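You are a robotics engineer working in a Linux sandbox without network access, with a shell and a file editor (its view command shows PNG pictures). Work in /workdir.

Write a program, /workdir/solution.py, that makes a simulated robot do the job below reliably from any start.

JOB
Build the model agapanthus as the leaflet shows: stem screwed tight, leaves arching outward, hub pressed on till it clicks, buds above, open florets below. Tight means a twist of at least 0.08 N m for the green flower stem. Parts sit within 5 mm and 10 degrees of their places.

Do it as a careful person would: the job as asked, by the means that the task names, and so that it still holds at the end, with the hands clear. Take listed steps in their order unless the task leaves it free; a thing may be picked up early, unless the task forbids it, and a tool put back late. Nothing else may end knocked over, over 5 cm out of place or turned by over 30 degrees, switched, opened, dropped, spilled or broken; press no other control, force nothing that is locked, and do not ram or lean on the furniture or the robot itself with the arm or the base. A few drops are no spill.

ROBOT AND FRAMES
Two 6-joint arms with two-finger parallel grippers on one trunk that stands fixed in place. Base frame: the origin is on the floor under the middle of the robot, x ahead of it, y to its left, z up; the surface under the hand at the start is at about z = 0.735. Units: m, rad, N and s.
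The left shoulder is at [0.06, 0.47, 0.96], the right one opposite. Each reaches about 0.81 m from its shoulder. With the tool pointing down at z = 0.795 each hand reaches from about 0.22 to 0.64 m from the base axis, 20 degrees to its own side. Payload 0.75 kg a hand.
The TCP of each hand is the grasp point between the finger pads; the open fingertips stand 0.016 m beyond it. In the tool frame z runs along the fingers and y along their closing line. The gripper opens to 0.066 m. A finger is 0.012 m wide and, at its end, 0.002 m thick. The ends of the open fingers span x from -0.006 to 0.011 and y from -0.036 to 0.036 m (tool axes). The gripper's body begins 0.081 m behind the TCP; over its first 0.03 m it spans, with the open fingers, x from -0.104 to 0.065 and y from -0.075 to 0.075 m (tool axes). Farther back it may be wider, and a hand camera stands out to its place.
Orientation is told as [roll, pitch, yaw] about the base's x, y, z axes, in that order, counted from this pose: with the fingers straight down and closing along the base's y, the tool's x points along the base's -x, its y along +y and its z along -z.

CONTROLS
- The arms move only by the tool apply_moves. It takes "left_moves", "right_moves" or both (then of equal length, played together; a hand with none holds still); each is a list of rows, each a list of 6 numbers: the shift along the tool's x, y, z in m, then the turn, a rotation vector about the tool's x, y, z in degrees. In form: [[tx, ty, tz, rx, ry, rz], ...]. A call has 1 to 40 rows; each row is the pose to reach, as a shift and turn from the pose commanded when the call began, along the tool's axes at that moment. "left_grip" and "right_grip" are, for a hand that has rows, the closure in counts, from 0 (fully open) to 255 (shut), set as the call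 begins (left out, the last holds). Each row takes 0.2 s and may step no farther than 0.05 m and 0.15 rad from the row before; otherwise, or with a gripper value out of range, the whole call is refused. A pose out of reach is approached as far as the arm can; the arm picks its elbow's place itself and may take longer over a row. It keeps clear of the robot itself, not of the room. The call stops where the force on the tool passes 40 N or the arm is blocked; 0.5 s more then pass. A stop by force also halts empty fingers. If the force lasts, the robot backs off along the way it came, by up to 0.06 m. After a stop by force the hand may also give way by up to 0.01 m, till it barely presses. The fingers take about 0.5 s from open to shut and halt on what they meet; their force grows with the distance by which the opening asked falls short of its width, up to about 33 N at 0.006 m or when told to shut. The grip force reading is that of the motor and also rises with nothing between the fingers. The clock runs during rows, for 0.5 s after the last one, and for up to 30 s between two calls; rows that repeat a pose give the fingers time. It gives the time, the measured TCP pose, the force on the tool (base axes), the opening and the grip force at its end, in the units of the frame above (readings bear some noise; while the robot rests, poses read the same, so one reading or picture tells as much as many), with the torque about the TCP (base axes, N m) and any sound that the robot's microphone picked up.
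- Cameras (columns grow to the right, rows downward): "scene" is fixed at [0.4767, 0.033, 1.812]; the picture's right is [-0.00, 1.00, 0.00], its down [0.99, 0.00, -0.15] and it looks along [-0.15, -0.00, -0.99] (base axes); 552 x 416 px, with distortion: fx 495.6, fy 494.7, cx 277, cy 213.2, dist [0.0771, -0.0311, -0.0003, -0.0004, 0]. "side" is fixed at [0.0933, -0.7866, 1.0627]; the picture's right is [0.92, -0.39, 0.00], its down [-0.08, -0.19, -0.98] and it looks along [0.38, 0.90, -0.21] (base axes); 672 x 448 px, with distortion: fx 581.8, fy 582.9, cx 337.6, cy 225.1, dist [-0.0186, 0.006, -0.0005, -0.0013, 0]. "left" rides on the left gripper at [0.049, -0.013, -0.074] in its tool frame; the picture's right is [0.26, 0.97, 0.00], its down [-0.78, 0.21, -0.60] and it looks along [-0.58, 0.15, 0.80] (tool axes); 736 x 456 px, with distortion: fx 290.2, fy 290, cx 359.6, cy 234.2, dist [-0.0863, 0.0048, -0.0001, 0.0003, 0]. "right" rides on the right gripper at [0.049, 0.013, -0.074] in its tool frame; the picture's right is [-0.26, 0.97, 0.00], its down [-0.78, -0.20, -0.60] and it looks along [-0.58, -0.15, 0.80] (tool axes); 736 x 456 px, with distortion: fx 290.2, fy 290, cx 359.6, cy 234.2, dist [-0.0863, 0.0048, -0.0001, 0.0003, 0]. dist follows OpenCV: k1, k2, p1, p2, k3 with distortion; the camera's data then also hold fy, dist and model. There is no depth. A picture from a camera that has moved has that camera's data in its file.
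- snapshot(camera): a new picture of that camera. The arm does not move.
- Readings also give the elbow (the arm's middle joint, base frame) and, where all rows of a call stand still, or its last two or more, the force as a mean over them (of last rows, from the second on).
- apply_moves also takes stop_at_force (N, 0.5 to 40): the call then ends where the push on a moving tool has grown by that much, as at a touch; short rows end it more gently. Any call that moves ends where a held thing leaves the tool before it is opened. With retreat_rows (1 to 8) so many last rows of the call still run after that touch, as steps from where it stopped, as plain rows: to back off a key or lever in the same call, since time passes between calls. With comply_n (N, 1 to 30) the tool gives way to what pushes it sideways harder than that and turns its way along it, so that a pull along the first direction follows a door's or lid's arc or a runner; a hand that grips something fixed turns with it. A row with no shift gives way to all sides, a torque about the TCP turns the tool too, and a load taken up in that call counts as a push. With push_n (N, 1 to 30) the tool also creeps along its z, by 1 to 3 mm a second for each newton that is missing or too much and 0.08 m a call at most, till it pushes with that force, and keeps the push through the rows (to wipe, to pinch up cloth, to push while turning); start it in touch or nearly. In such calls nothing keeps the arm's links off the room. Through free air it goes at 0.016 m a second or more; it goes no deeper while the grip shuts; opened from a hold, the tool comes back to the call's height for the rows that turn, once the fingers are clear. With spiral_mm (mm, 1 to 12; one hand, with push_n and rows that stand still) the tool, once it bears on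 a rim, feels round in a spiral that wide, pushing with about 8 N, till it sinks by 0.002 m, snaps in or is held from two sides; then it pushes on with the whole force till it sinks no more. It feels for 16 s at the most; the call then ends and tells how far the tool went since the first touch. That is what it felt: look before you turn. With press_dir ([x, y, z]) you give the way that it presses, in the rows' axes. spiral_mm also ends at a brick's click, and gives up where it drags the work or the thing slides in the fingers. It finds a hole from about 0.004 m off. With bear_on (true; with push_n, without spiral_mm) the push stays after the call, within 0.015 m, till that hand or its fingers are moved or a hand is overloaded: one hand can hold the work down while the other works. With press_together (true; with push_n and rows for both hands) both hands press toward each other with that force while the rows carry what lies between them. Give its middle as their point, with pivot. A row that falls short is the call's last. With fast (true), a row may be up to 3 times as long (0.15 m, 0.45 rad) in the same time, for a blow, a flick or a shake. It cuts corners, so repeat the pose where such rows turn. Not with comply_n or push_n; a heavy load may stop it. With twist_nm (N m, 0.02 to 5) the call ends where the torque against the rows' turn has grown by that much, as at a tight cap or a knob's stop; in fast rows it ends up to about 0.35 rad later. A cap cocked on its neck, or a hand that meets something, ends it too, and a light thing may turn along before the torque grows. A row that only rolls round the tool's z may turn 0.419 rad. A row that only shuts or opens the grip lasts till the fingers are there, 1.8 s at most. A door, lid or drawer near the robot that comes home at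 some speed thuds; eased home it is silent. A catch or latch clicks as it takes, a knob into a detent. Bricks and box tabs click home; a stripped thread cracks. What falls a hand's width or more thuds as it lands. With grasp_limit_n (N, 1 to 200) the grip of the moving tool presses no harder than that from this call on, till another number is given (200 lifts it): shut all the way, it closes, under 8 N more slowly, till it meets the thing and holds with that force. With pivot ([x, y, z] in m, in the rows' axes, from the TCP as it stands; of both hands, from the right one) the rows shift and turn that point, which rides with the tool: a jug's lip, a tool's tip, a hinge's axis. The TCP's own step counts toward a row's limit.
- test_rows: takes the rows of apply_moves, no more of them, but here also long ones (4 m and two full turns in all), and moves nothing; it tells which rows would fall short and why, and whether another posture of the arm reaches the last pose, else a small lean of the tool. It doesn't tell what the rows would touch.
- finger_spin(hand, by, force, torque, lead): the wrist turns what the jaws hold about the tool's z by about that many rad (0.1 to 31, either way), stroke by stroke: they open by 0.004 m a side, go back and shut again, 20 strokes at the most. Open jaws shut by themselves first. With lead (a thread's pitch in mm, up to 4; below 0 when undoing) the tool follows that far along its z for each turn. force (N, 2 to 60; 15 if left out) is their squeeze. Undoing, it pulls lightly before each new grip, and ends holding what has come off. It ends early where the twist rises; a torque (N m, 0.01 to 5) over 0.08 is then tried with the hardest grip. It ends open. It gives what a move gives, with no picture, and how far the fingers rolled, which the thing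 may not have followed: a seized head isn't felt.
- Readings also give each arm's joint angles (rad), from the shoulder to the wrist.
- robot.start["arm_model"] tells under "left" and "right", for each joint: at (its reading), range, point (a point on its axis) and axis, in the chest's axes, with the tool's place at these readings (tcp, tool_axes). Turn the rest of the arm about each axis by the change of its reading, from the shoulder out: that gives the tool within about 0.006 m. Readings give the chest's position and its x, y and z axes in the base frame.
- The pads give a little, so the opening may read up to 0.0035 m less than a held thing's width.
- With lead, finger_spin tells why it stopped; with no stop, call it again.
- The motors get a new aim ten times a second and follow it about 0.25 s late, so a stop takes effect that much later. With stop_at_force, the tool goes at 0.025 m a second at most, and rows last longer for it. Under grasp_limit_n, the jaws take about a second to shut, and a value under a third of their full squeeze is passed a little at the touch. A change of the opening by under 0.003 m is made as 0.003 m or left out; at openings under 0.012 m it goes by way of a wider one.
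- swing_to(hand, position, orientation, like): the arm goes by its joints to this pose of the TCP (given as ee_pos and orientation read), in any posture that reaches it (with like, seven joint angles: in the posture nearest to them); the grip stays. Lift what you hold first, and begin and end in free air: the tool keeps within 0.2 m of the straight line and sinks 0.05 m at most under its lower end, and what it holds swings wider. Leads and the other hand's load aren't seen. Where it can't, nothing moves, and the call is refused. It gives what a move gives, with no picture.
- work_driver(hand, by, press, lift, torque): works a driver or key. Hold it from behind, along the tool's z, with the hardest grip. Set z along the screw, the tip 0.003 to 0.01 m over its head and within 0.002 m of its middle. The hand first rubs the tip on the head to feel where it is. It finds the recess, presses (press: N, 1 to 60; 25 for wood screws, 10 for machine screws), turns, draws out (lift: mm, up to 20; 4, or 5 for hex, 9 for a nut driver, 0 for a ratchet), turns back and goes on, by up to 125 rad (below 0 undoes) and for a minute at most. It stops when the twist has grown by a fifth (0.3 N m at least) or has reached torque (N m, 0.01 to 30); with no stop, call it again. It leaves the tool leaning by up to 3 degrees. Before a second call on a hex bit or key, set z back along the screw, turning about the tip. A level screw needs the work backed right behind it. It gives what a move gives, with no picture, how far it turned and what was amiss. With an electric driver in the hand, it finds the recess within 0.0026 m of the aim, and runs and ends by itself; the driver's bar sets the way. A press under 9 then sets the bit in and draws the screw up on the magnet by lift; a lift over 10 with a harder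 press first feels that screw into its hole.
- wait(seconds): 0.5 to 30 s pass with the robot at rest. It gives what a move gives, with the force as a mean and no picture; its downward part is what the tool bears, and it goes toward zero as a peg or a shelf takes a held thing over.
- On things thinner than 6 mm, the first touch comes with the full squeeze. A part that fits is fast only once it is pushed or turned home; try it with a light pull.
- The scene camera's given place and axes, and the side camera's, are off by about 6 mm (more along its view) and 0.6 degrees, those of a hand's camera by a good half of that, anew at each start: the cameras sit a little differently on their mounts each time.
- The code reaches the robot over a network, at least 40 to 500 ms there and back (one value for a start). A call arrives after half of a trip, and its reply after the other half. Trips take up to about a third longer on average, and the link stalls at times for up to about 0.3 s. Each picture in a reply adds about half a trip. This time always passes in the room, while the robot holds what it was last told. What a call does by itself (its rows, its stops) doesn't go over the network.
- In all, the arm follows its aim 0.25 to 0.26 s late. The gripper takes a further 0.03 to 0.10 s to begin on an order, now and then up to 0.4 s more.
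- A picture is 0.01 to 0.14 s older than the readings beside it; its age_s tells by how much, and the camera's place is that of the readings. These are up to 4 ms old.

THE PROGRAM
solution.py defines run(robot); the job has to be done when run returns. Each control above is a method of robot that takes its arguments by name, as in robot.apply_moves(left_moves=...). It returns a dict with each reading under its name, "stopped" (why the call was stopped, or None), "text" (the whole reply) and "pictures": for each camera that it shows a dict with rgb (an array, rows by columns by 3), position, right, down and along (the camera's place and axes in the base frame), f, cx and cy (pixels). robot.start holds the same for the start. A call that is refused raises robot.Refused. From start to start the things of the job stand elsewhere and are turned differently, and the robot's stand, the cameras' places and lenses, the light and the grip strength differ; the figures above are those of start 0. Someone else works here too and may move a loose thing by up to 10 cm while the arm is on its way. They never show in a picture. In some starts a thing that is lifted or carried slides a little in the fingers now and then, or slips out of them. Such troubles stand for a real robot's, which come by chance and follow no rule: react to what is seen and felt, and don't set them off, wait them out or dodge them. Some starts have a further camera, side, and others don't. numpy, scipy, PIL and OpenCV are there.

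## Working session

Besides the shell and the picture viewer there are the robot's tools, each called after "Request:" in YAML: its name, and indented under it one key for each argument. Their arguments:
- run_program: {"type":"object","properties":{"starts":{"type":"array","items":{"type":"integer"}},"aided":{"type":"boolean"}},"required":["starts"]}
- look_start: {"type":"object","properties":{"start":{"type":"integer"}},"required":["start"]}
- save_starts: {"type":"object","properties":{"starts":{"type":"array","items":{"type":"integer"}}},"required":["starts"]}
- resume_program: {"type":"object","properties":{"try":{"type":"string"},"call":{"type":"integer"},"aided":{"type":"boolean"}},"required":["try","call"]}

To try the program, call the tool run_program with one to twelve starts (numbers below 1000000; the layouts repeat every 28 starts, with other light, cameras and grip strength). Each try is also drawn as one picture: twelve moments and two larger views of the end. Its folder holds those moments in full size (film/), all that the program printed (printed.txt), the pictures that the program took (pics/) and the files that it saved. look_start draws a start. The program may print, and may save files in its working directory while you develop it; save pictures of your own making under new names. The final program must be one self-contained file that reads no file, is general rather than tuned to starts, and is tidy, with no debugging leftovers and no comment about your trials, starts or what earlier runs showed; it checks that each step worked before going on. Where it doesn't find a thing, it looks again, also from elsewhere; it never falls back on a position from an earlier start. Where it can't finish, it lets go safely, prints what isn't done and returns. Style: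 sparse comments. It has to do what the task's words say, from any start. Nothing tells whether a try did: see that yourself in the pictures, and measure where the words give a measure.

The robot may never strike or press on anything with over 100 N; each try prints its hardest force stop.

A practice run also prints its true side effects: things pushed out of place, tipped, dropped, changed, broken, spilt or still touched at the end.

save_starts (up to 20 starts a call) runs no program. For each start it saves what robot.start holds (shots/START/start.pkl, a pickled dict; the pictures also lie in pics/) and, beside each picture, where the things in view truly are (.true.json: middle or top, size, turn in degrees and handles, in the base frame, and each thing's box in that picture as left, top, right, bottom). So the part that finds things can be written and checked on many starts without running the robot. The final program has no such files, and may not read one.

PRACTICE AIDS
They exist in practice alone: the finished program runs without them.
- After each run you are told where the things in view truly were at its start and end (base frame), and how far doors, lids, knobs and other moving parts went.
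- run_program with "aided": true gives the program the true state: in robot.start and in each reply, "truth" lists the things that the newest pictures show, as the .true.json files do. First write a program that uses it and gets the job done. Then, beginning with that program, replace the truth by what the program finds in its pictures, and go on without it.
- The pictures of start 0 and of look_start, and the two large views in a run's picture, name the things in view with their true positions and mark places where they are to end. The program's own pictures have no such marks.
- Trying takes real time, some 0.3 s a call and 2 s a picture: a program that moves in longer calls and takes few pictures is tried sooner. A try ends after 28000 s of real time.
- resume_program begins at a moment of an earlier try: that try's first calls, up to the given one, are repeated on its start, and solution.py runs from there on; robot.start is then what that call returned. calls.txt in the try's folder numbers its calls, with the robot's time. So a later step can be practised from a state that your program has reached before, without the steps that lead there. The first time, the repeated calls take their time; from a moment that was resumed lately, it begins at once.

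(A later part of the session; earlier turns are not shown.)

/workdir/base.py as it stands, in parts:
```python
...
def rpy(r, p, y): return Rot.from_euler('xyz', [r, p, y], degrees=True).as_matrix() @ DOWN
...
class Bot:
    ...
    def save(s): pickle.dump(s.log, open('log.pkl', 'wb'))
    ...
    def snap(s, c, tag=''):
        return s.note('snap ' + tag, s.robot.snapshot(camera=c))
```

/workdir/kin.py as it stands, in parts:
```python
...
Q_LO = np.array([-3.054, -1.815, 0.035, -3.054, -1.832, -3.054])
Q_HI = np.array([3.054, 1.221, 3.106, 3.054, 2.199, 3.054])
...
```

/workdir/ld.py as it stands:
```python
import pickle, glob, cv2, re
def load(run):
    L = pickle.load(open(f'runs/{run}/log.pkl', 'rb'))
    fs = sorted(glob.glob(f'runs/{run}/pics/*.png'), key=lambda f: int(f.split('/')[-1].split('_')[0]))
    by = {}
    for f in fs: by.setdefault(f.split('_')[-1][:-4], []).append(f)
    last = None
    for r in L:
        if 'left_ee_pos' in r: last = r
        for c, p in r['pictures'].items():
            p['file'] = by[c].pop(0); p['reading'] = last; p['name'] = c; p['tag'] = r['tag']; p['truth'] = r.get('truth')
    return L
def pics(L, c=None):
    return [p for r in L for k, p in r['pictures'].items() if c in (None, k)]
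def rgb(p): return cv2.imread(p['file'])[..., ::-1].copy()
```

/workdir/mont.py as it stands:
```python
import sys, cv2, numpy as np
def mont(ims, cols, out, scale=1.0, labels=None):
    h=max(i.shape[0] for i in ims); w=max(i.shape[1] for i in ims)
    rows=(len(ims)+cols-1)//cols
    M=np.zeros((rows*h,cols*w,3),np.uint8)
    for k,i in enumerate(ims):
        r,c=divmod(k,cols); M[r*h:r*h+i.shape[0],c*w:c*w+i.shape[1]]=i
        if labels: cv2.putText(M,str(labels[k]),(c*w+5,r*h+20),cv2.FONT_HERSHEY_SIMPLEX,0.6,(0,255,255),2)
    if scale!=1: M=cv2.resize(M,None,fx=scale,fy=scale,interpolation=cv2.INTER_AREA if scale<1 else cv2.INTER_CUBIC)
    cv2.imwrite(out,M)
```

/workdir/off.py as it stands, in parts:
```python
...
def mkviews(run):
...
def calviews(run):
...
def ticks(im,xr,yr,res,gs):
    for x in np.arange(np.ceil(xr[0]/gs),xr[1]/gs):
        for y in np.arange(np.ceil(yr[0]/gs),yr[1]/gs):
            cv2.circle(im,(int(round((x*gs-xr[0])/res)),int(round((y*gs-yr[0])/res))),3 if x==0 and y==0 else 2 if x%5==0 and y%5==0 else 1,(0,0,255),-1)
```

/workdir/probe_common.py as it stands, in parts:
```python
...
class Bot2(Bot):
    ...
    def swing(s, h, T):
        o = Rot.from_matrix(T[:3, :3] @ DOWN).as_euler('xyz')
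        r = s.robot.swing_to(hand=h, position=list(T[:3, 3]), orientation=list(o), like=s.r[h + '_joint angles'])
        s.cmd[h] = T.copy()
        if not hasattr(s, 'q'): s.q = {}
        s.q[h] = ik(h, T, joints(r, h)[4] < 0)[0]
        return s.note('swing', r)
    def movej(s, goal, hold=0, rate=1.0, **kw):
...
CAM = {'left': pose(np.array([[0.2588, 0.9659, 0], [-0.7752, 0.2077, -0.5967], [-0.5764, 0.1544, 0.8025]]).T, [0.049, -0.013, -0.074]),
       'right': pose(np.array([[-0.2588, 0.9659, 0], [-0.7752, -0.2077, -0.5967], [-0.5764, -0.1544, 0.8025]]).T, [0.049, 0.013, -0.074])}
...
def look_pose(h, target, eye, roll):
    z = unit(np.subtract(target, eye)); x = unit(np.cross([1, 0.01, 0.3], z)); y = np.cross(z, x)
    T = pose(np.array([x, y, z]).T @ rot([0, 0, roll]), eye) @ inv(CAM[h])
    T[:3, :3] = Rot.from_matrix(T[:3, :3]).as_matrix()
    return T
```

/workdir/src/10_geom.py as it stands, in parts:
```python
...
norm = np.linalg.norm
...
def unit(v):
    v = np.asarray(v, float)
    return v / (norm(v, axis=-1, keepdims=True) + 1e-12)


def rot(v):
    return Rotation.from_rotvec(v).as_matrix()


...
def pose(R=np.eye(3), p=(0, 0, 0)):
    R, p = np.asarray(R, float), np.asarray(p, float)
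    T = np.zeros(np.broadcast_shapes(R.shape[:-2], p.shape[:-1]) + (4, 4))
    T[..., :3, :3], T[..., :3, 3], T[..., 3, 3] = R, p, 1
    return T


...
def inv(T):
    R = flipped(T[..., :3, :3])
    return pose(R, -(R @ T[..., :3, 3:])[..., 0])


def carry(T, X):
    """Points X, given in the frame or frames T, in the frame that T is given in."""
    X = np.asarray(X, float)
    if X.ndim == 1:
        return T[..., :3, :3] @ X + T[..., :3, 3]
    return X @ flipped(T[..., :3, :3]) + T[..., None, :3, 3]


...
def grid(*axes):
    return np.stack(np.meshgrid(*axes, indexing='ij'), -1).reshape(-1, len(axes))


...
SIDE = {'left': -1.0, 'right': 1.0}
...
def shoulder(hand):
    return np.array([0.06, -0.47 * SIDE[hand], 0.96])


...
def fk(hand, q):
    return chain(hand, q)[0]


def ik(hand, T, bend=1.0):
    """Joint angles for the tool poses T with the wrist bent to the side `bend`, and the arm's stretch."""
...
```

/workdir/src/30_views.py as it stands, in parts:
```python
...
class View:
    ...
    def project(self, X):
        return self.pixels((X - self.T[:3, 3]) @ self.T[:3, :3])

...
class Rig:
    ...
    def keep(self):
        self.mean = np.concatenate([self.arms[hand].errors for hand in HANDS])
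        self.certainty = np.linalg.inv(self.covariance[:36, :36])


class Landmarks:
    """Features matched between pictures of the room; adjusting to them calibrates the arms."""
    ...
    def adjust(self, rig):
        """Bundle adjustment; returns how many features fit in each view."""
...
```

View /workdir/v/a.png

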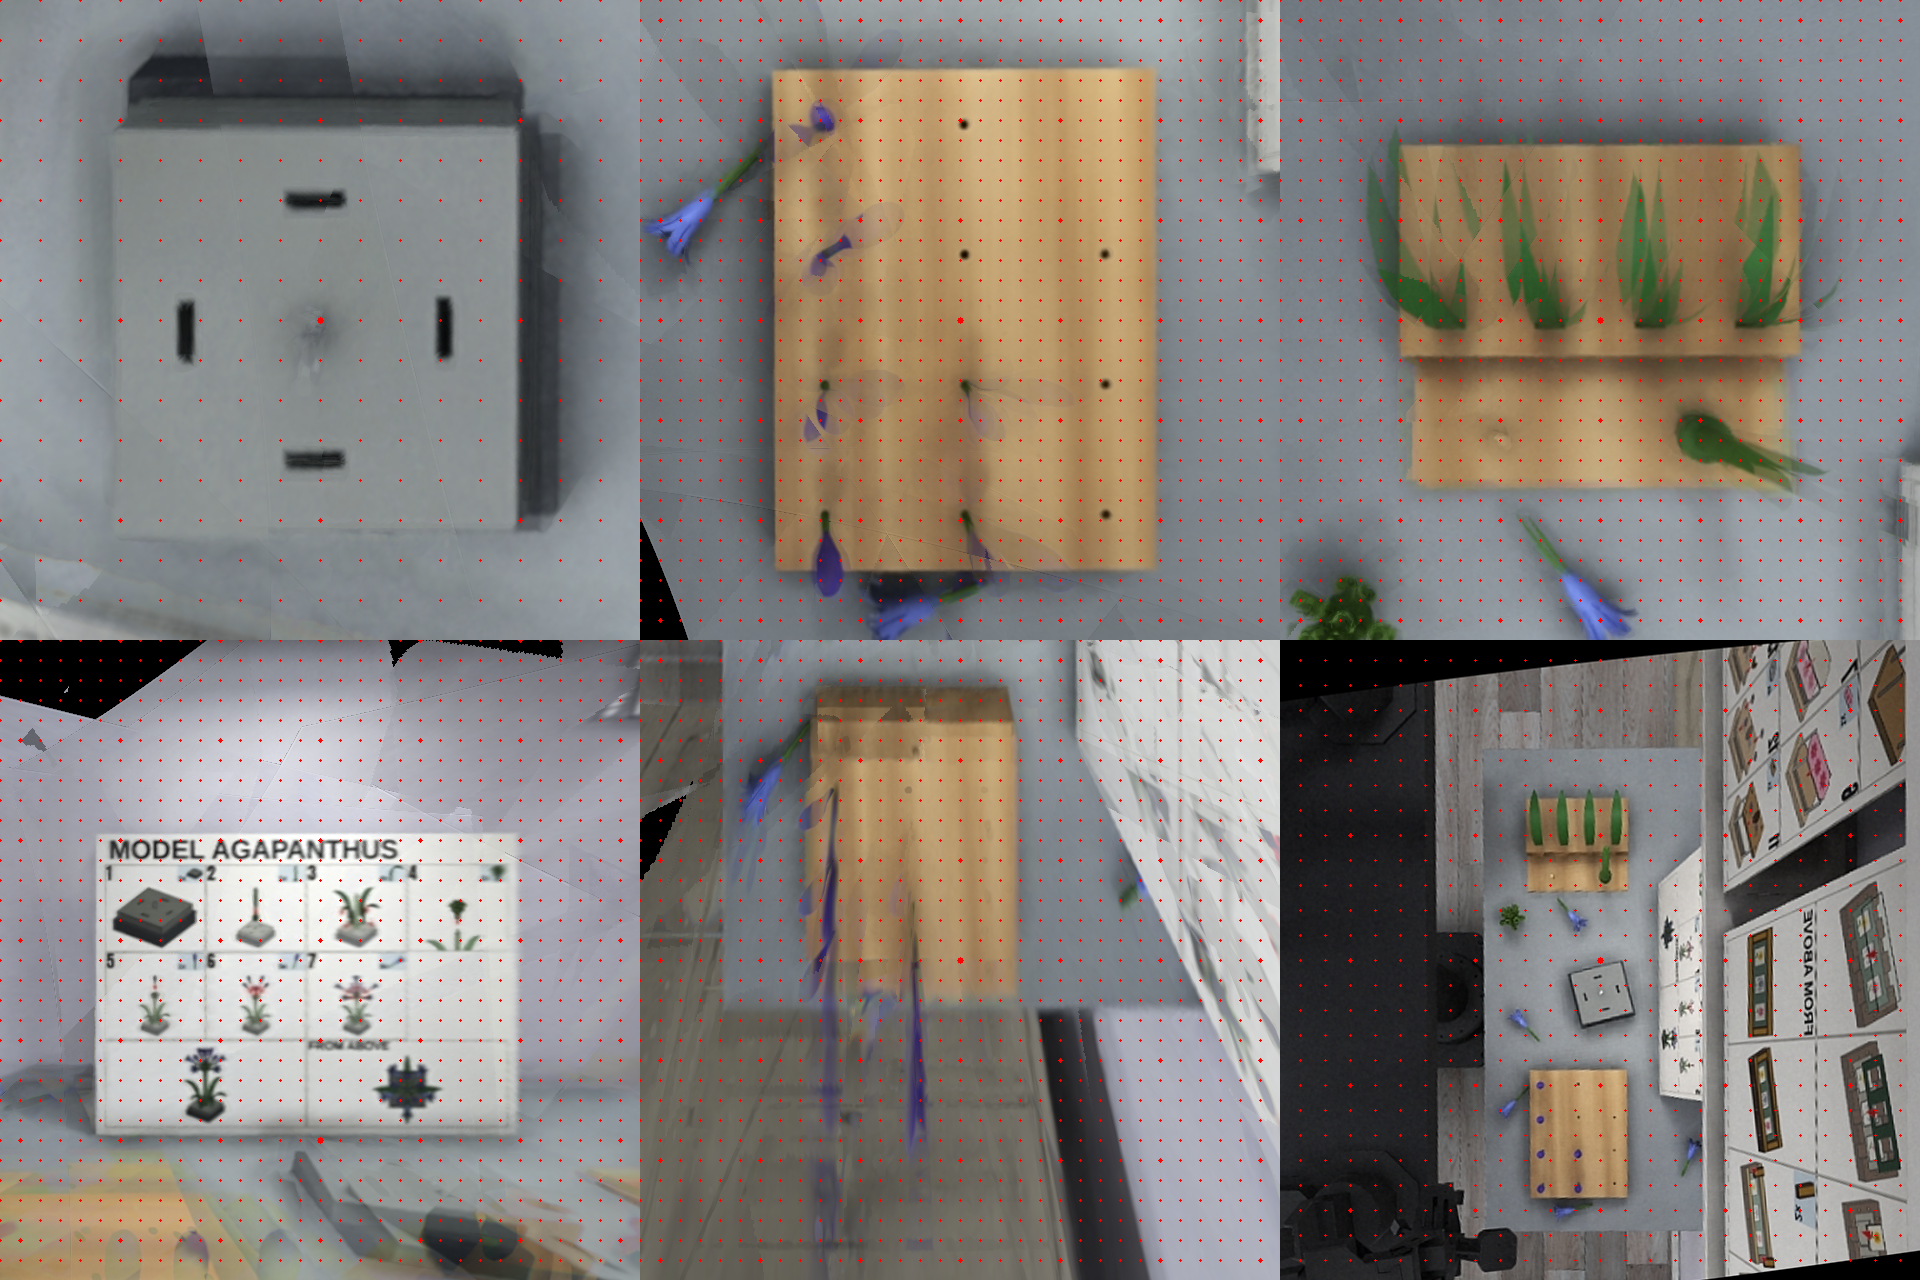

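```bash
cd /workdir
cat base.py kin.py probe_common.py > solution.py; cat >> solution.py <<'E'
def run(robot):
    b = Bot2(robot)
    rng = np.random.default_rng(1)
    PTS = np.array([[x, y, z] for x in np.linspace(-0.05, 0.07, 5) for y in np.linspace(-0.085, 0.085, 7) for z in (-0.07, -0.1, -0.14)] +
                   [[x, y, z] for x in (-0.125, -0.09) for y in (-0.03, 0, 0.03) for z in (-0.075, -0.13)] +
                   [[x, y, z] for x in (-0.04, 0.04) for y in (-0.04, 0.04) for z in (-0.18, -0.24)] +
                   [[x * t, s * (0.034 + y * t), 0.016 - 0.09 * t] for t in np.linspace(0, 1, 8) for x, y in ((-0.025, 0), (0.03, 0), (0, 0.035)) for s in (-1, 1)])
    BOX = np.array([[0.25, -0.43, 0.6, 0.9, 0.55, 0.735], [0.43, 0.01, 0.7, 0.565, 0.145, 0.778], [0.49, 0.07, 0.7, 0.5, 0.08, 0.79], [0.355, 0.225, 0.7, 0.545, 0.475, 0.76], [0.37, 0.245, 0.7, 0.39, 0.455, 0.817], [0.44, 0.375, 0.7, 0.46, 0.455, 0.817],
                    [0.35, -0.31, 0.7, 0.55, -0.2, 0.76], [0.365, -0.29, 0.7, 0.535, -0.21, 0.835], [0.49, -0.18, 0.7, 0.51, -0.155, 0.905], [0.29, -0.12, 0.7, 0.36, -0.05, 0.79],
                    [0.31, 0.10, 0.7, 0.385, 0.175, 0.77], [0.40, -0.125, 0.7, 0.47, -0.05, 0.77], [0.29, 0.25, 0.7, 0.36, 0.32, 0.77], [0.61, -0.15, 0.7, 0.9, 0.28, 0.83], [0.635, -0.15, 0.7, 0.9, 0.28, 1.03], [0.58, -1, 1.2, 0.9, 1, 1.5], [-1, -1, 0, 0.19, 1, 0.87]])
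    def ok(h, q):
        T = fk(h, q); P = (PTS @ np.swapaxes(T[..., :3, :3], -1, -2) + T[..., None, :3, 3]).reshape(-1, 1, 3)
        d = np.linalg.norm(np.maximum(np.maximum(BOX[:, :3] - P, P - BOX[:, 3:]), 0), axis=-1)
        return d.min() > 0.02 and (q > Q_LO + 0.1).all() and (q < Q_HI - 0.1).all()
    def line(a, c): return a + np.linspace(0, 1, 30)[:, None] * (c - a)
    def up(h, q):
        T = fk(h, q); T[2, 3] += 0.14; T[:2, 3] += 0.05 * unit(shoulder(h)[:2] - T[:2, 3]); return ik(h, T)[0]
    def see(h, tg, dist, els, tag):
        az0 = []
        for el in els:
            for k in range(4000):
                az = rng.uniform(-np.pi, np.pi); e = np.radians(el + k / 200)
                d = np.array([np.cos(az) * np.cos(e), np.sin(az) * np.cos(e), np.sin(e)])
                if any(d @ a > np.cos(0.7 - k / 8000) for a in az0): continue
                T = look_pose(h, tg, tg + d * (dist + k * 1e-5), rng.uniform(-3.14, 3.14))
                T = T @ CAM[h] @ pose(rot([-0.25, 0, 0]), [0, 0, 0]) @ inv(CAM[h]); T[:3, :3] = Rot.from_matrix(T[:3, :3]).as_matrix()
                q, s = ik(h, T)
                if s > 0.595 or q[4] < 0.25 or not ok(h, q): continue
                for path in ([q], [up(h, b.q[h]), up(h, q), q]):
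                    if all(ok(h, line(a, c)) and c[4] > 0.15 for a, c in zip([b.q[h]] + path, path)): break
                else: continue
                for w in path: b.movej({h: w}, hold=2 if w is q else 0)
                b.snap(h, tag); az0.append(d); break
            else: print('none', tag, el)
    try:
        park = {h: pose(rpy(0, 0, 0), [0.3, -0.45 * SIDE[h], 1.02]) for h in SIDE}
        for h in SIDE: b.swing(h, park[h])
        A = np.array
        def home(h):
            b.movej({h: up(h, b.q[h])})
            b.movej({h: ik(h, pose(rpy(0, -35, 25 * SIDE[h]), [0.52, 0.06 - 0.12 * SIDE[h], 0.98]))[0]})
            for g in (255, 200, 140, 70, 0):
                r = b.movej({h: b.q[h]}, hold=4, **{h + '_grip': g}); b.snap(h, 'jaws'); print(g, r[h + '_opening'], r[h + '_gripper_force'])
            b.movej({h: ik(h, park[h])[0]})
        see('right', A([0.325, -0.085, 0.765]), 0.11, [85, 60, 55, 40, 35, 25, 20], 'hub')
        see('right', A([0.375, -0.245, 0.80]), 0.13, [60, 40, 30, 15, 10, 10], 'leaf')
        see('right', A([0.5, -0.167, 0.885]), 0.10, [60, 30, 10, 0], 'stem')
        see('right', A([0.5, -0.167, 0.76]), 0.13, [30, 25], 'foot')
        home('right')
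        see('left', A([0.347, 0.139, 0.745]), 0.12, [85, 55, 50, 30, 25], 'floret')
        see('left', A([0.38, 0.253, 0.79]), 0.11, [50, 25, 15, 15], 'bud')
        see('left', A([0.496, 0.076, 0.778]), 0.12, [85, 55, 45, 25, 20], 'plinth')
        home('left')
        b.movej({'left': ik('left', pose(rpy(0, -75, -10), [0.5, 0.42, 1.15]))[0]}, hold=2); b.snap('left', 'shelf')
        b.movej({'left': ik('left', pose(rpy(0, -70, -25), [0.42, 0.3, 1.3]))[0]}, hold=2); b.snap('left', 'shelf')
        b.movej({'left': ik('left', park['left'])[0]})
        for o, p, eye, back in [((-50, 0, 0), (0.36, 0.06, 0.88), (0.25, -0.05, 1.10), 0.07), ((0, 0, 0), (0.40, 0.08, 0.89), (0.29, -0.13, 1.0), 0.08), ((0, 0, 0), (0.40, 0.08, 0.91), (0.31, -0.07, 0.93), 0.03)]:
            Tl = pose(rpy(*o), p); ql = ik('left', Tl)[0]; tg = Tl[:3, 3] - back * Tl[:3, 2]
            best = None
            for roll in np.linspace(-3.1, 3.1, 60):
                T = look_pose('right', tg, eye, roll) @ CAM['right'] @ pose(rot([-0.3, 0, 0]), [0, 0, 0]) @ inv(CAM['right']); T[:3, :3] = Rot.from_matrix(T[:3, :3]).as_matrix()
                q, s = ik('right', T)
                if s < 0.595 and q[4] > 0.25 and ok('right', line(b.q['right'], q)):
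                    c = np.abs(q - b.q['right']).sum()
                    if best is None or c < best[0]: best = c, q
            if best is None: print('no view', o); continue
            b.movej({'left': ql}); b.movej({'right': best[1]})
            for k, a in enumerate(np.linspace(-2.88, 2.88, 12)):
                ql[5] = a; b.movej({'left': ql}, hold=2); b.snap('right', 'gripper')
            b.movej({'right': ik('right', park['right'])[0]})
    finally:
        b.save()
E
```

```text
(no output)
```

Request:
run_program:
  starts: [13]
  aided: true

```text
start 13: the program ran to its end; ended at 431 s after 226 calls; force stops 0; side effects: none; picture: runs/005_start13/film.png
truly, at the start (base frame, m): stone plinth middle [0.496, 0.076, 0.761], turned -104.0 degrees; strap leaf middle [0.375, -0.252, 0.786], turned -90.0 degrees; strap leaf middle [0.425, -0.252, 0.786], turned -90.0 degrees; strap leaf middle [0.475, -0.252, 0.786], turned -90.0 degrees; strap leaf middle [0.525, -0.252, 0.786], turned -90.0 degrees; purple bud middle [0.38, 0.448, 0.778], turned -90.0 degrees; purple bud middle [0.38, 0.383, 0.778], turned -90.0 degrees; purple bud middle [0.38, 0.318, 0.778], turned -90.0 degrees; purple bud middle [0.38, 0.253, 0.778], turned -90.0 degrees; purple bud middle [0.45, 0.448, 0.778], turned -90.0 degrees; purple bud middle [0.45, 0.382, 0.778], turned -90.0 degrees; open blue floret middle [0.347, 0.139, 0.745], turned -41.0 degrees; open blue floret middle [0.433, -0.089, 0.745], turned 141.0 degrees; open blue floret middle [0.44, 0.501, 0.745], turned -101.0 degrees; open blue floret middle [0.324, 0.285, 0.745], turned -136.0 degrees; open blue floret middle [0.668, 0.404, 0.745], turned 19.0 degrees
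truly, at the end (base frame, m): stone plinth middle [0.428, 0.053, 0.761], turned -104.0 degrees; strap leaf middle [0.375, -0.252, 0.786], turned -90.0 degrees; strap leaf middle [0.425, -0.252, 0.786], turned -90.0 degrees; strap leaf middle [0.475, -0.252, 0.786], turned -90.0 degrees; strap leaf middle [0.525, -0.252, 0.786], turned -90.0 degrees; purple bud middle [0.38, 0.448, 0.778], turned -90.0 degrees; purple bud middle [0.38, 0.383, 0.778], turned -90.0 degrees; purple bud middle [0.38, 0.318, 0.778], turned -90.0 degrees; purple bud middle [0.38, 0.253, 0.778], turned -90.0 degrees; purple bud middle [0.45, 0.448, 0.778], turned -90.0 degrees; purple bud middle [0.45, 0.382, 0.778], turned -90.0 degrees; open blue floret middle [0.347, 0.139, 0.745], turned -41.0 degrees; open blue floret middle [0.433, -0.089, 0.745], turned 141.0 degrees; open blue floret middle [0.44, 0.501, 0.745], turned -101.0 degrees; open blue floret middle [0.324, 0.285, 0.745], turned -136.0 degrees; open blue floret middle [0.668, 0.404, 0.745], turned 19.0 degrees
none hub 25
none hub 20
none foot 30
255 0.0 26.6
200 0.0141 0.1
140 0.03 0.2
70 0.0481 0.0
0 0.0659 0.0
255 0.0 25.5
200 0.0141 0.0
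140 0.03 0.0
70 0.0481 0.0
0 0.0659 0.0
```

```bash
cd /workdir
cat > t3.py <<'E'
from off import *
run='005_start13'
L,rig,V=mkviews(run)
HV=[v for v in V if v.name in HANDS]
for h in HANDS:
    m=np.percentile([cv2.cvtColor(v.rgb,cv2.COLOR_RGB2GRAY) for v in HV if v.name==h and 'jaws' not in v.tag],75,axis=0)
    for v in HV:
        if v.name==h: v.free=(m>75).astype(np.uint8)
S=[v for v in HV if v.tag.split()[-1] not in('jaws','gripper')]
lm=Landmarks(S); n=lm.adjust(rig); rig.keep(); print(n)
for h in HANDS: print('  ',(rig.arms[h].errors*1e3).round(1))
print(np.std([v.station.deviation for v in S],0)*1e3)
pickle.dump((rig.mean,rig.certainty,[v.station.deviation for v in HV],lm.points),open(f'runs/{run}/cal.pkl','wb'))
last=None
for i,r in enumerate(L):
    c=[t['centre'] for t in r.get('truth') or [] if 'plinth' in t['name']]
    if c and c!=last: print(i,r['tag'],c,[ (x.get('right_ee_pos'),x.get('left_ee_pos'),x.get('t')) for x in L[max(0,i-2):i+1]]); last=c
def crop(v): return v.rgb[::-1,::-1,::-1][456-300:456-20,736-500:736-220]
T=lambda t:[v for v in V if v.tag=='snap '+t]
mont([crop(v) for t in ('hub','leaf','stem','foot','floret','bud','plinth') for v in T(t)],6,'v/a.png',1.15)
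mont([v.rgb[::-1,::-1,::-1] for v in T('jaws')[0:3:2]+T('shelf')+T('gripper')[1::4][:8]],3,'v/b.png',0.85)
E
python3 t3.py
```

```text
[45 30 10  9 47 53  5 55  3 55  5  4 33 46 64 78 49 15 14  9 11 24  7 13 12  8  4 25 10 10 41 80  0  0]
   [ 10.8  -2.4  -4.9 -21.2 -17.1  48.1  -0.   -0.3  -0.2  -2.    1.   -1.4  -7.9   1.3  -0.4  -4.8   0.9  -0.5]
   [-16.2  -6.7   2.9  40.7  12.6 -48.7   0.4   0.3  -0.3   2.   -1.    1.4  -0.1  -5.4  -0.5  -3.3  -0.8   1. ]
[0.4238 0.3435 0.5981 0.1359 0.0996 0.15  ]
0 start [[0.496, 0.076, 0.761]] [([0.3204, -0.1508, 1.016], [0.3896, 0.151, 0.9591], 0.0)]
110 move [[0.428, 0.053, 0.761]] [([0.2997, -0.45, 1.0155], [0.3654, 0.2707, 0.9439], 227.4), ([0.2996, -0.45, 1.0156], [0.4444, 0.102, 0.946], 235.4), ([0.2996, -0.45, 1.0156], [0.4774, 0.0679, 0.8054], 237.2)]
```

View /workdir/v/a.png

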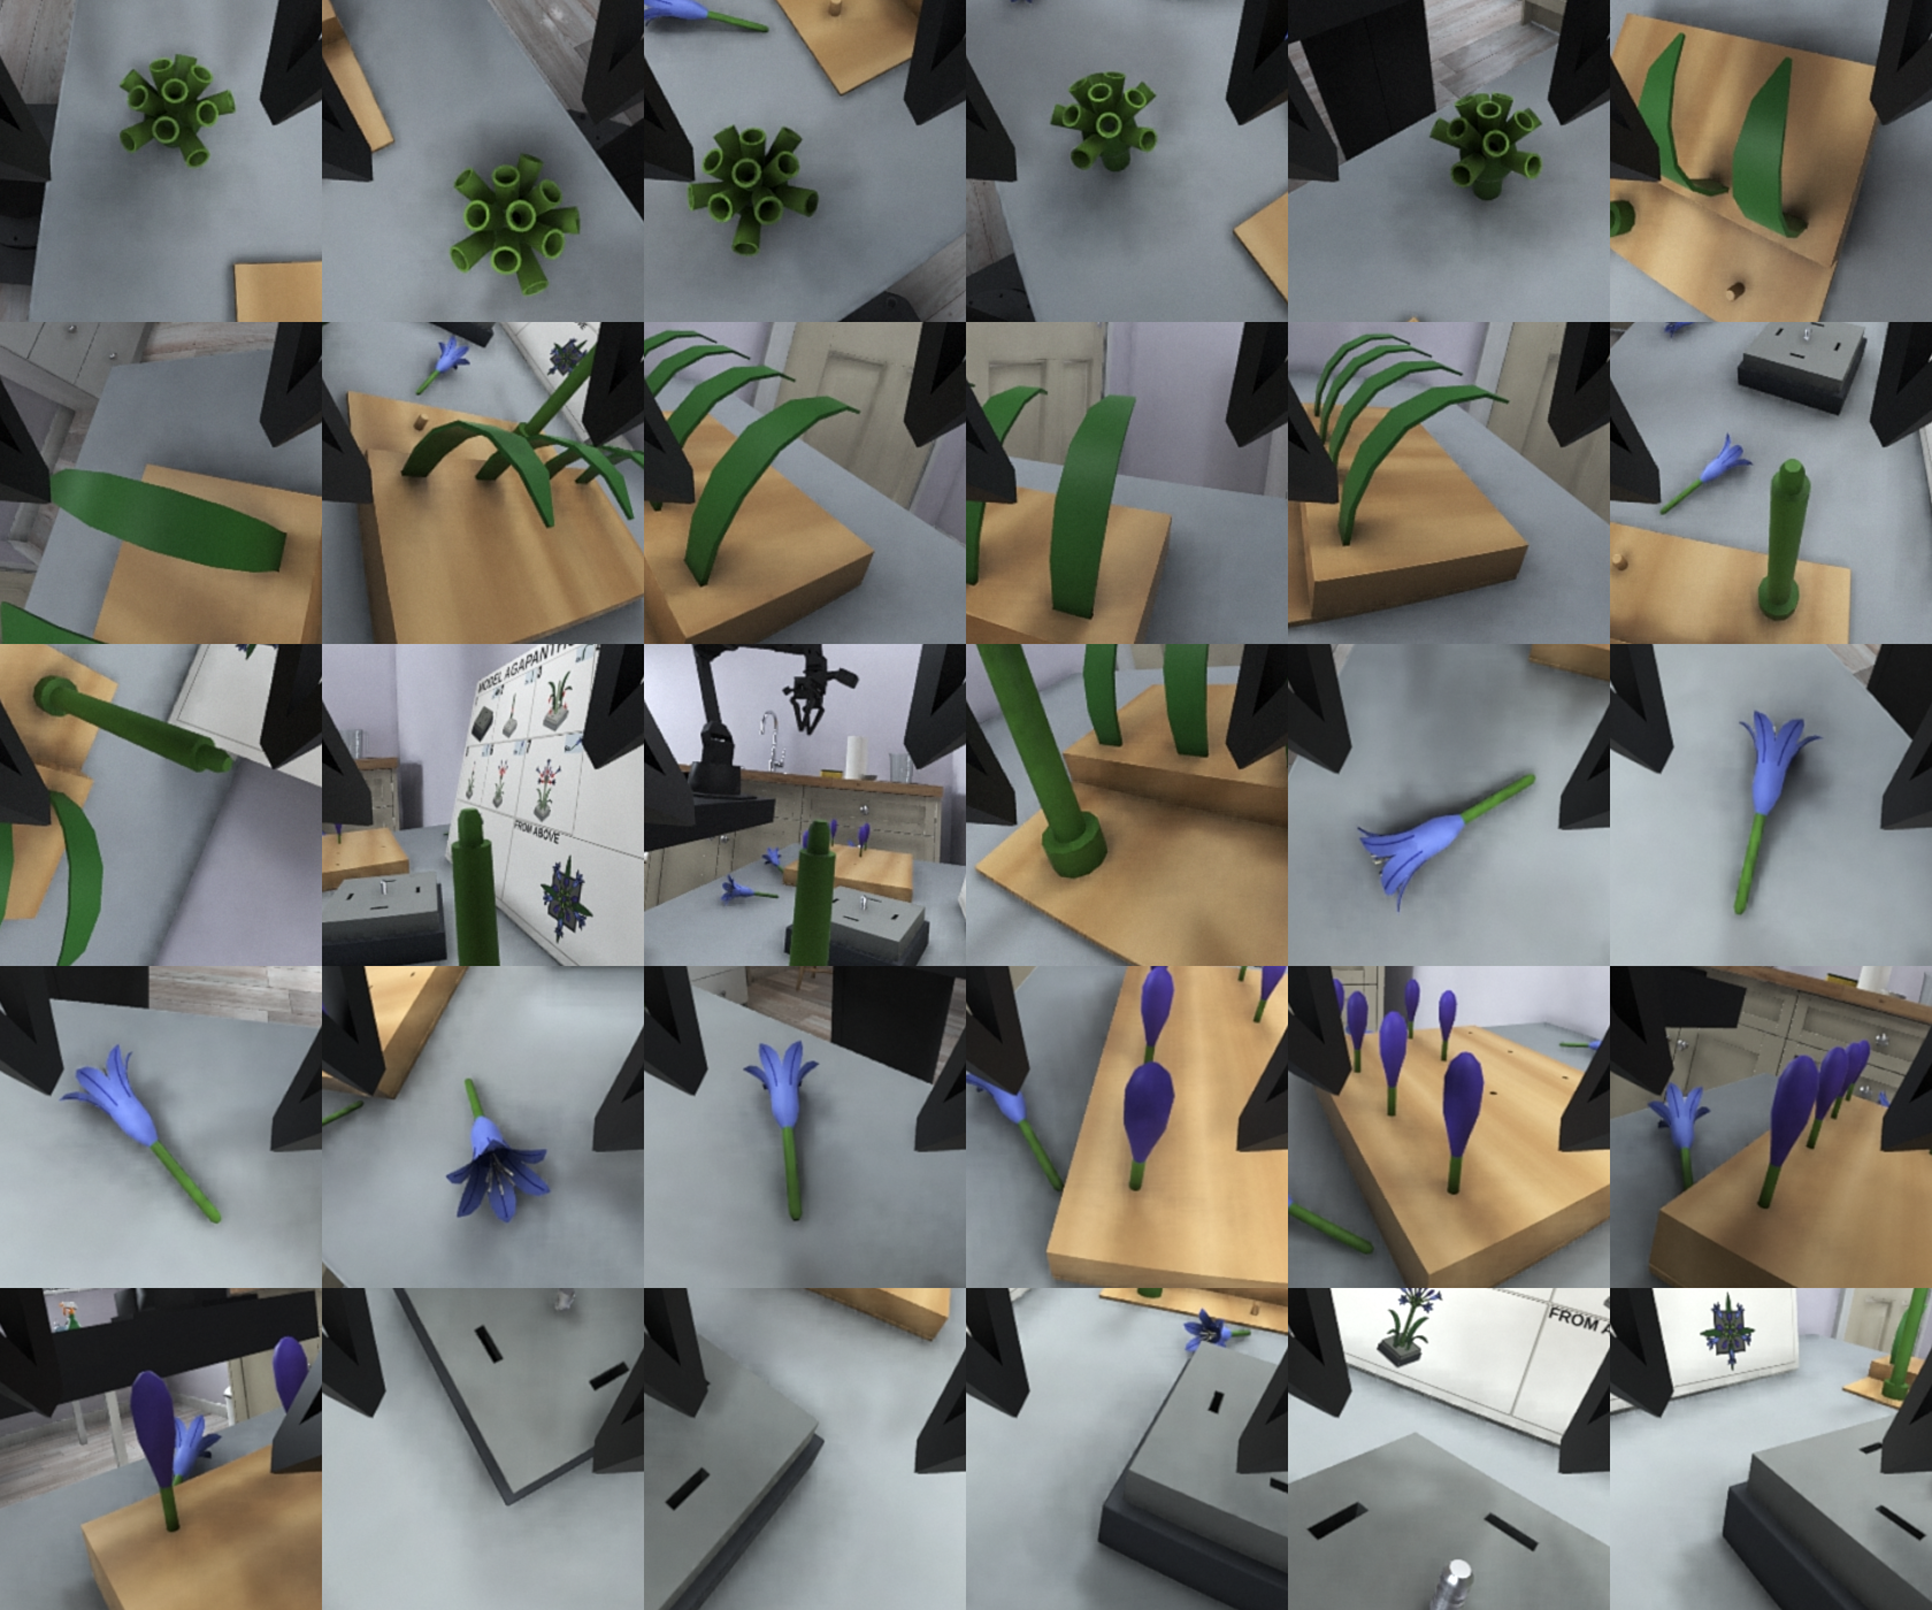

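View /workdir/v/b.png

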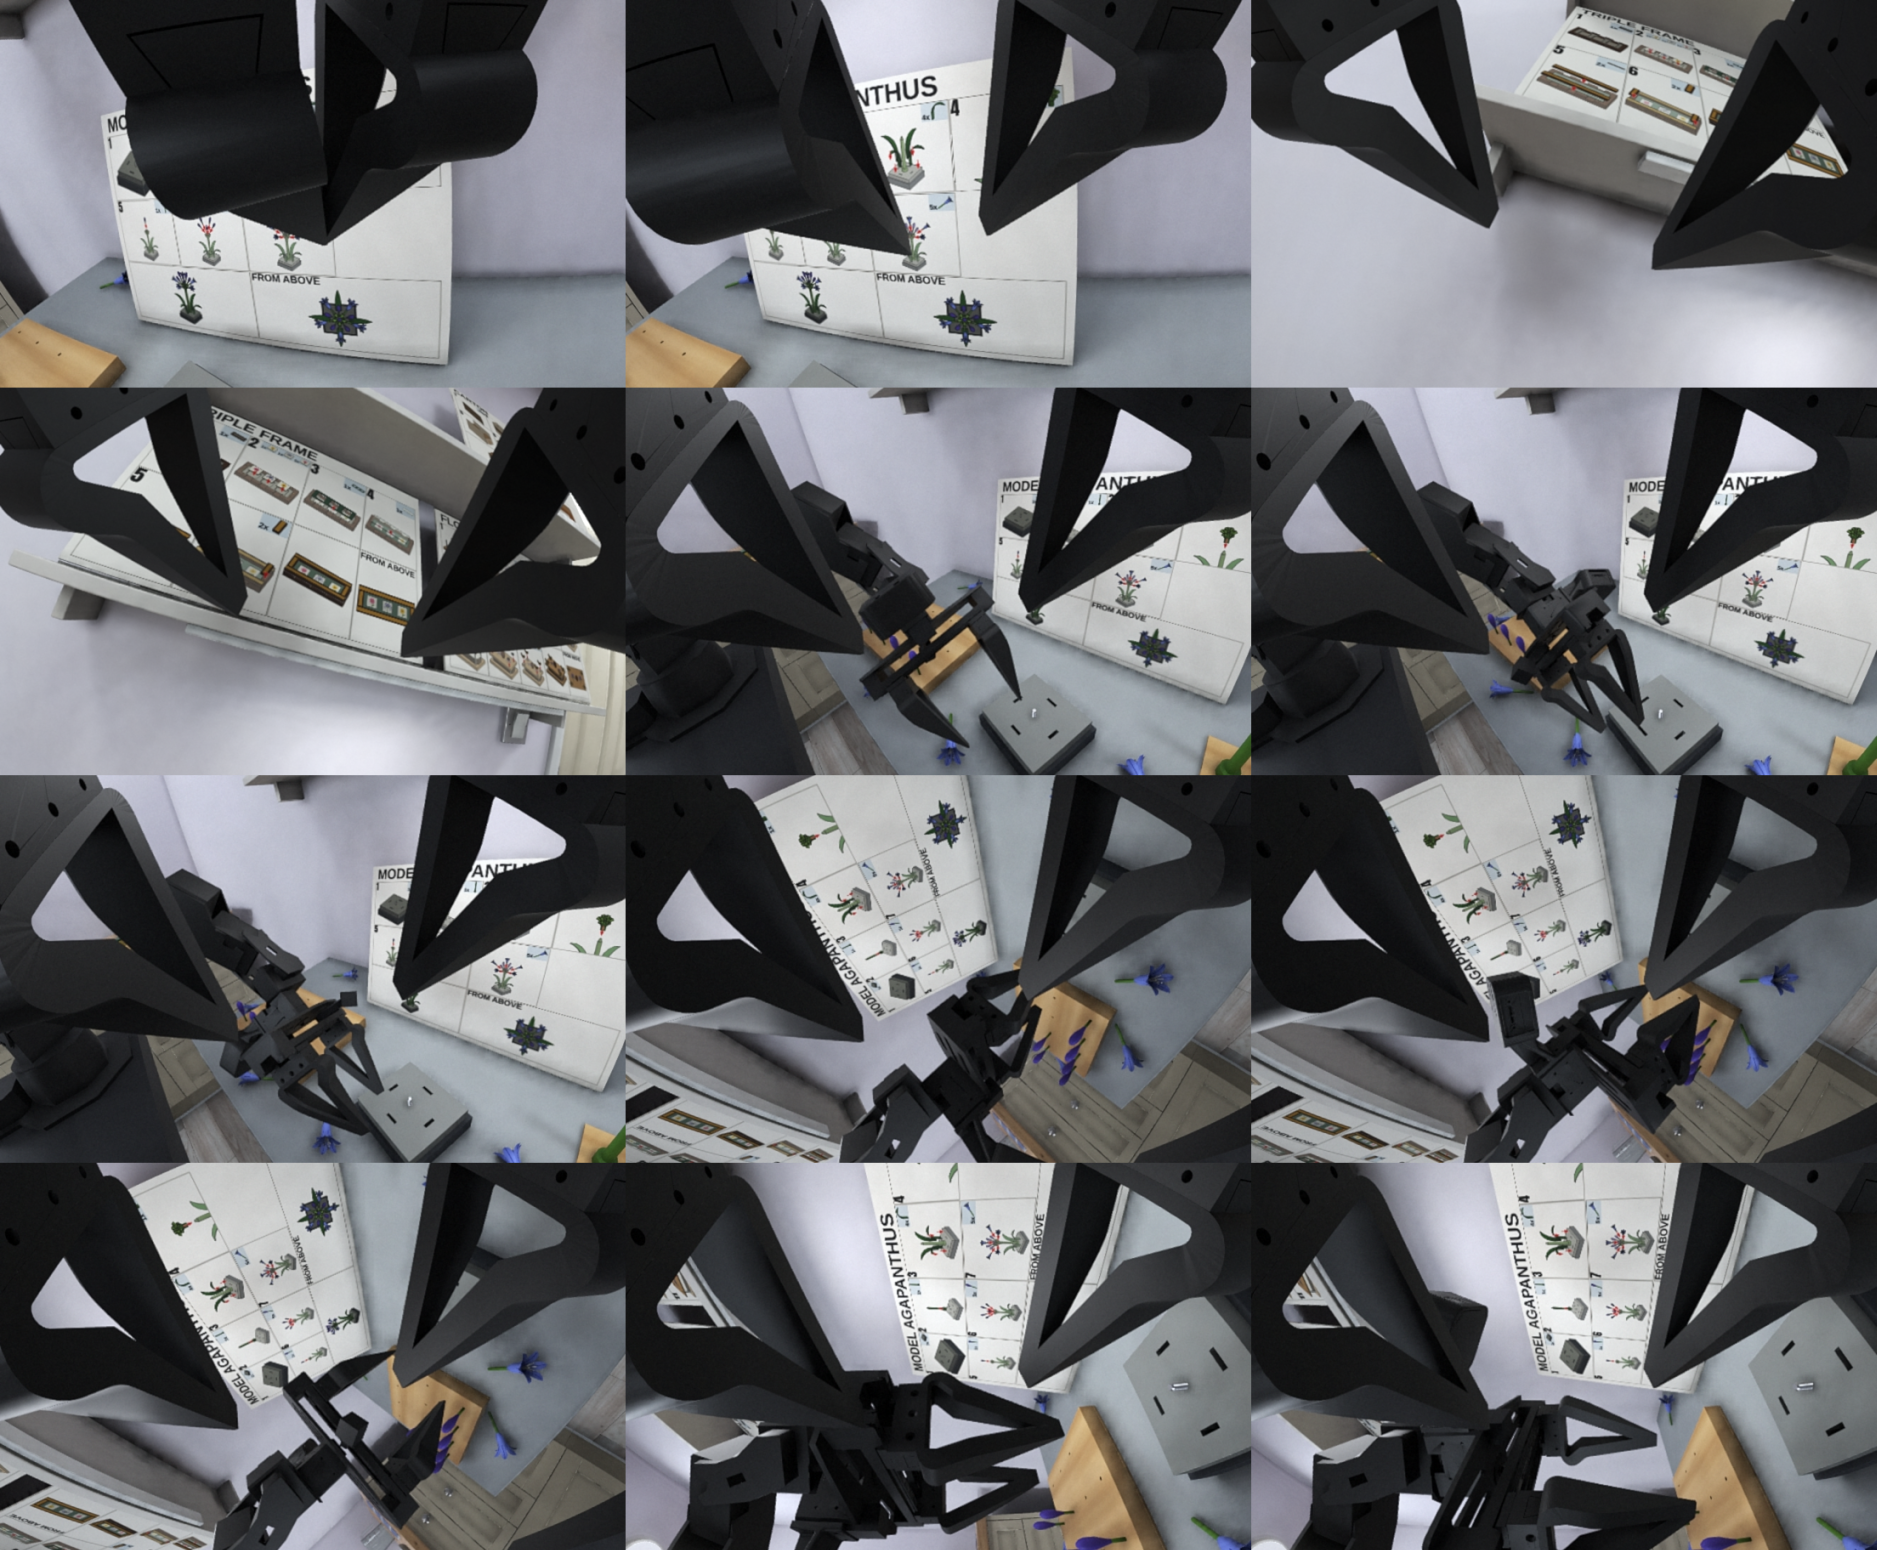

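```bash
cd /workdir; cat > t4.py <<'E'
from off import *
L,rig,V,pts=calviews('005_start13')
T=lambda t:[v for v in V if v.tag=='snap '+t]
def zoom(v,X,r=28,s=7):
    u=v.project(np.array(X)).astype(int); c=v.rgb[u[1]-r:u[1]+r,u[0]-r:u[0]+r,::-1][::-1,::-1]
    return cv2.resize((255*(c/255.)**0.6).astype(np.uint8),None,fx=s,fy=s,interpolation=cv2.INTER_CUBIC)
mont([zoom(v,[0.502,-0.166,0.878]) for v in T('stem')],4,'v/a.png')
G=T('gripper')
res=0.001
ax=[np.arange(-0.125,0.085,res),np.arange(-0.09,0.09,res),np.arange(-0.2,0.03,res)]
X=grid(*ax).astype(np.float32); alive=np.arange(len(X)); miss=np.zeros(len(X),np.uint8)
for v in G:
    g=v.rgb.max(2); bg=(g>85)|(v.map('blue')>128)|(v.map('wood')>128)
    uv=v.project(carry(v.stations['left'].tool,X[alive])); miss[alive]+=v.at(bg.astype(np.uint8),uv).astype(np.uint8)
    alive=alive[miss[alive]<2]
occ=(miss<2).reshape([len(a) for a in ax]); np.save('v/occ.npy',occ)
ims=[]
def show(m,a,b):
    im=cv2.cvtColor(cv2.resize((255-np.where(m>0,90+np.minimum(m*4,165),0)).astype(np.uint8).T,None,fx=3,fy=3,interpolation=0),cv2.COLOR_GRAY2BGR)
    ticks(im,(a[0]-res/2,a[-1]),(b[0]-res/2,b[-1]),res/3,0.01); return im
mont([show(occ.sum(1),ax[0],ax[2]),show(occ.sum(0),ax[1],ax[2]),show(occ[:,:,50:].sum(2),ax[0],ax[1])],3,'v/b.png')
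for z in np.arange(0.018,-0.085,-0.005):
    k=int(round((z+0.2)/res)); s=occ[85:165,110:,k]
    if s.any():
        i,j=np.nonzero(s); print(round(z*1e3),'x',i.min()-40,i.max()-40,'y',j.min()+20,j.max()+20, end=' | ')
E
python3 t4.py
```

```text
13 x -1 6 y 34 36 | 8 x -4 8 y 34 38 | 3 x -6 10 y 34 40 | -2 x -9 12 y 35 42 | -7 x -11 13 y 35 46 | -12 x -13 14 y 36 48 | -17 x -15 15 y 36 50 | -22 x -17 16 y 36 52 | -27 x -18 17 y 37 55 | -32 x -21 18 y 37 56 | -37 x -22 20 y 38 58 | -42 x -24 24 y 38 59 | -47 x -26 28 y 38 59 | -52 x -27 28 y 39 60 | -57 x -23 23 y 40 63 | -62 x -19 19 y 40 63 | -67 x -20 19 y 41 62 | -72 x -21 20 y 38 71 | -77 x -21 23 y 20 78 | -82 x -20 24 y 20 78 | 
```

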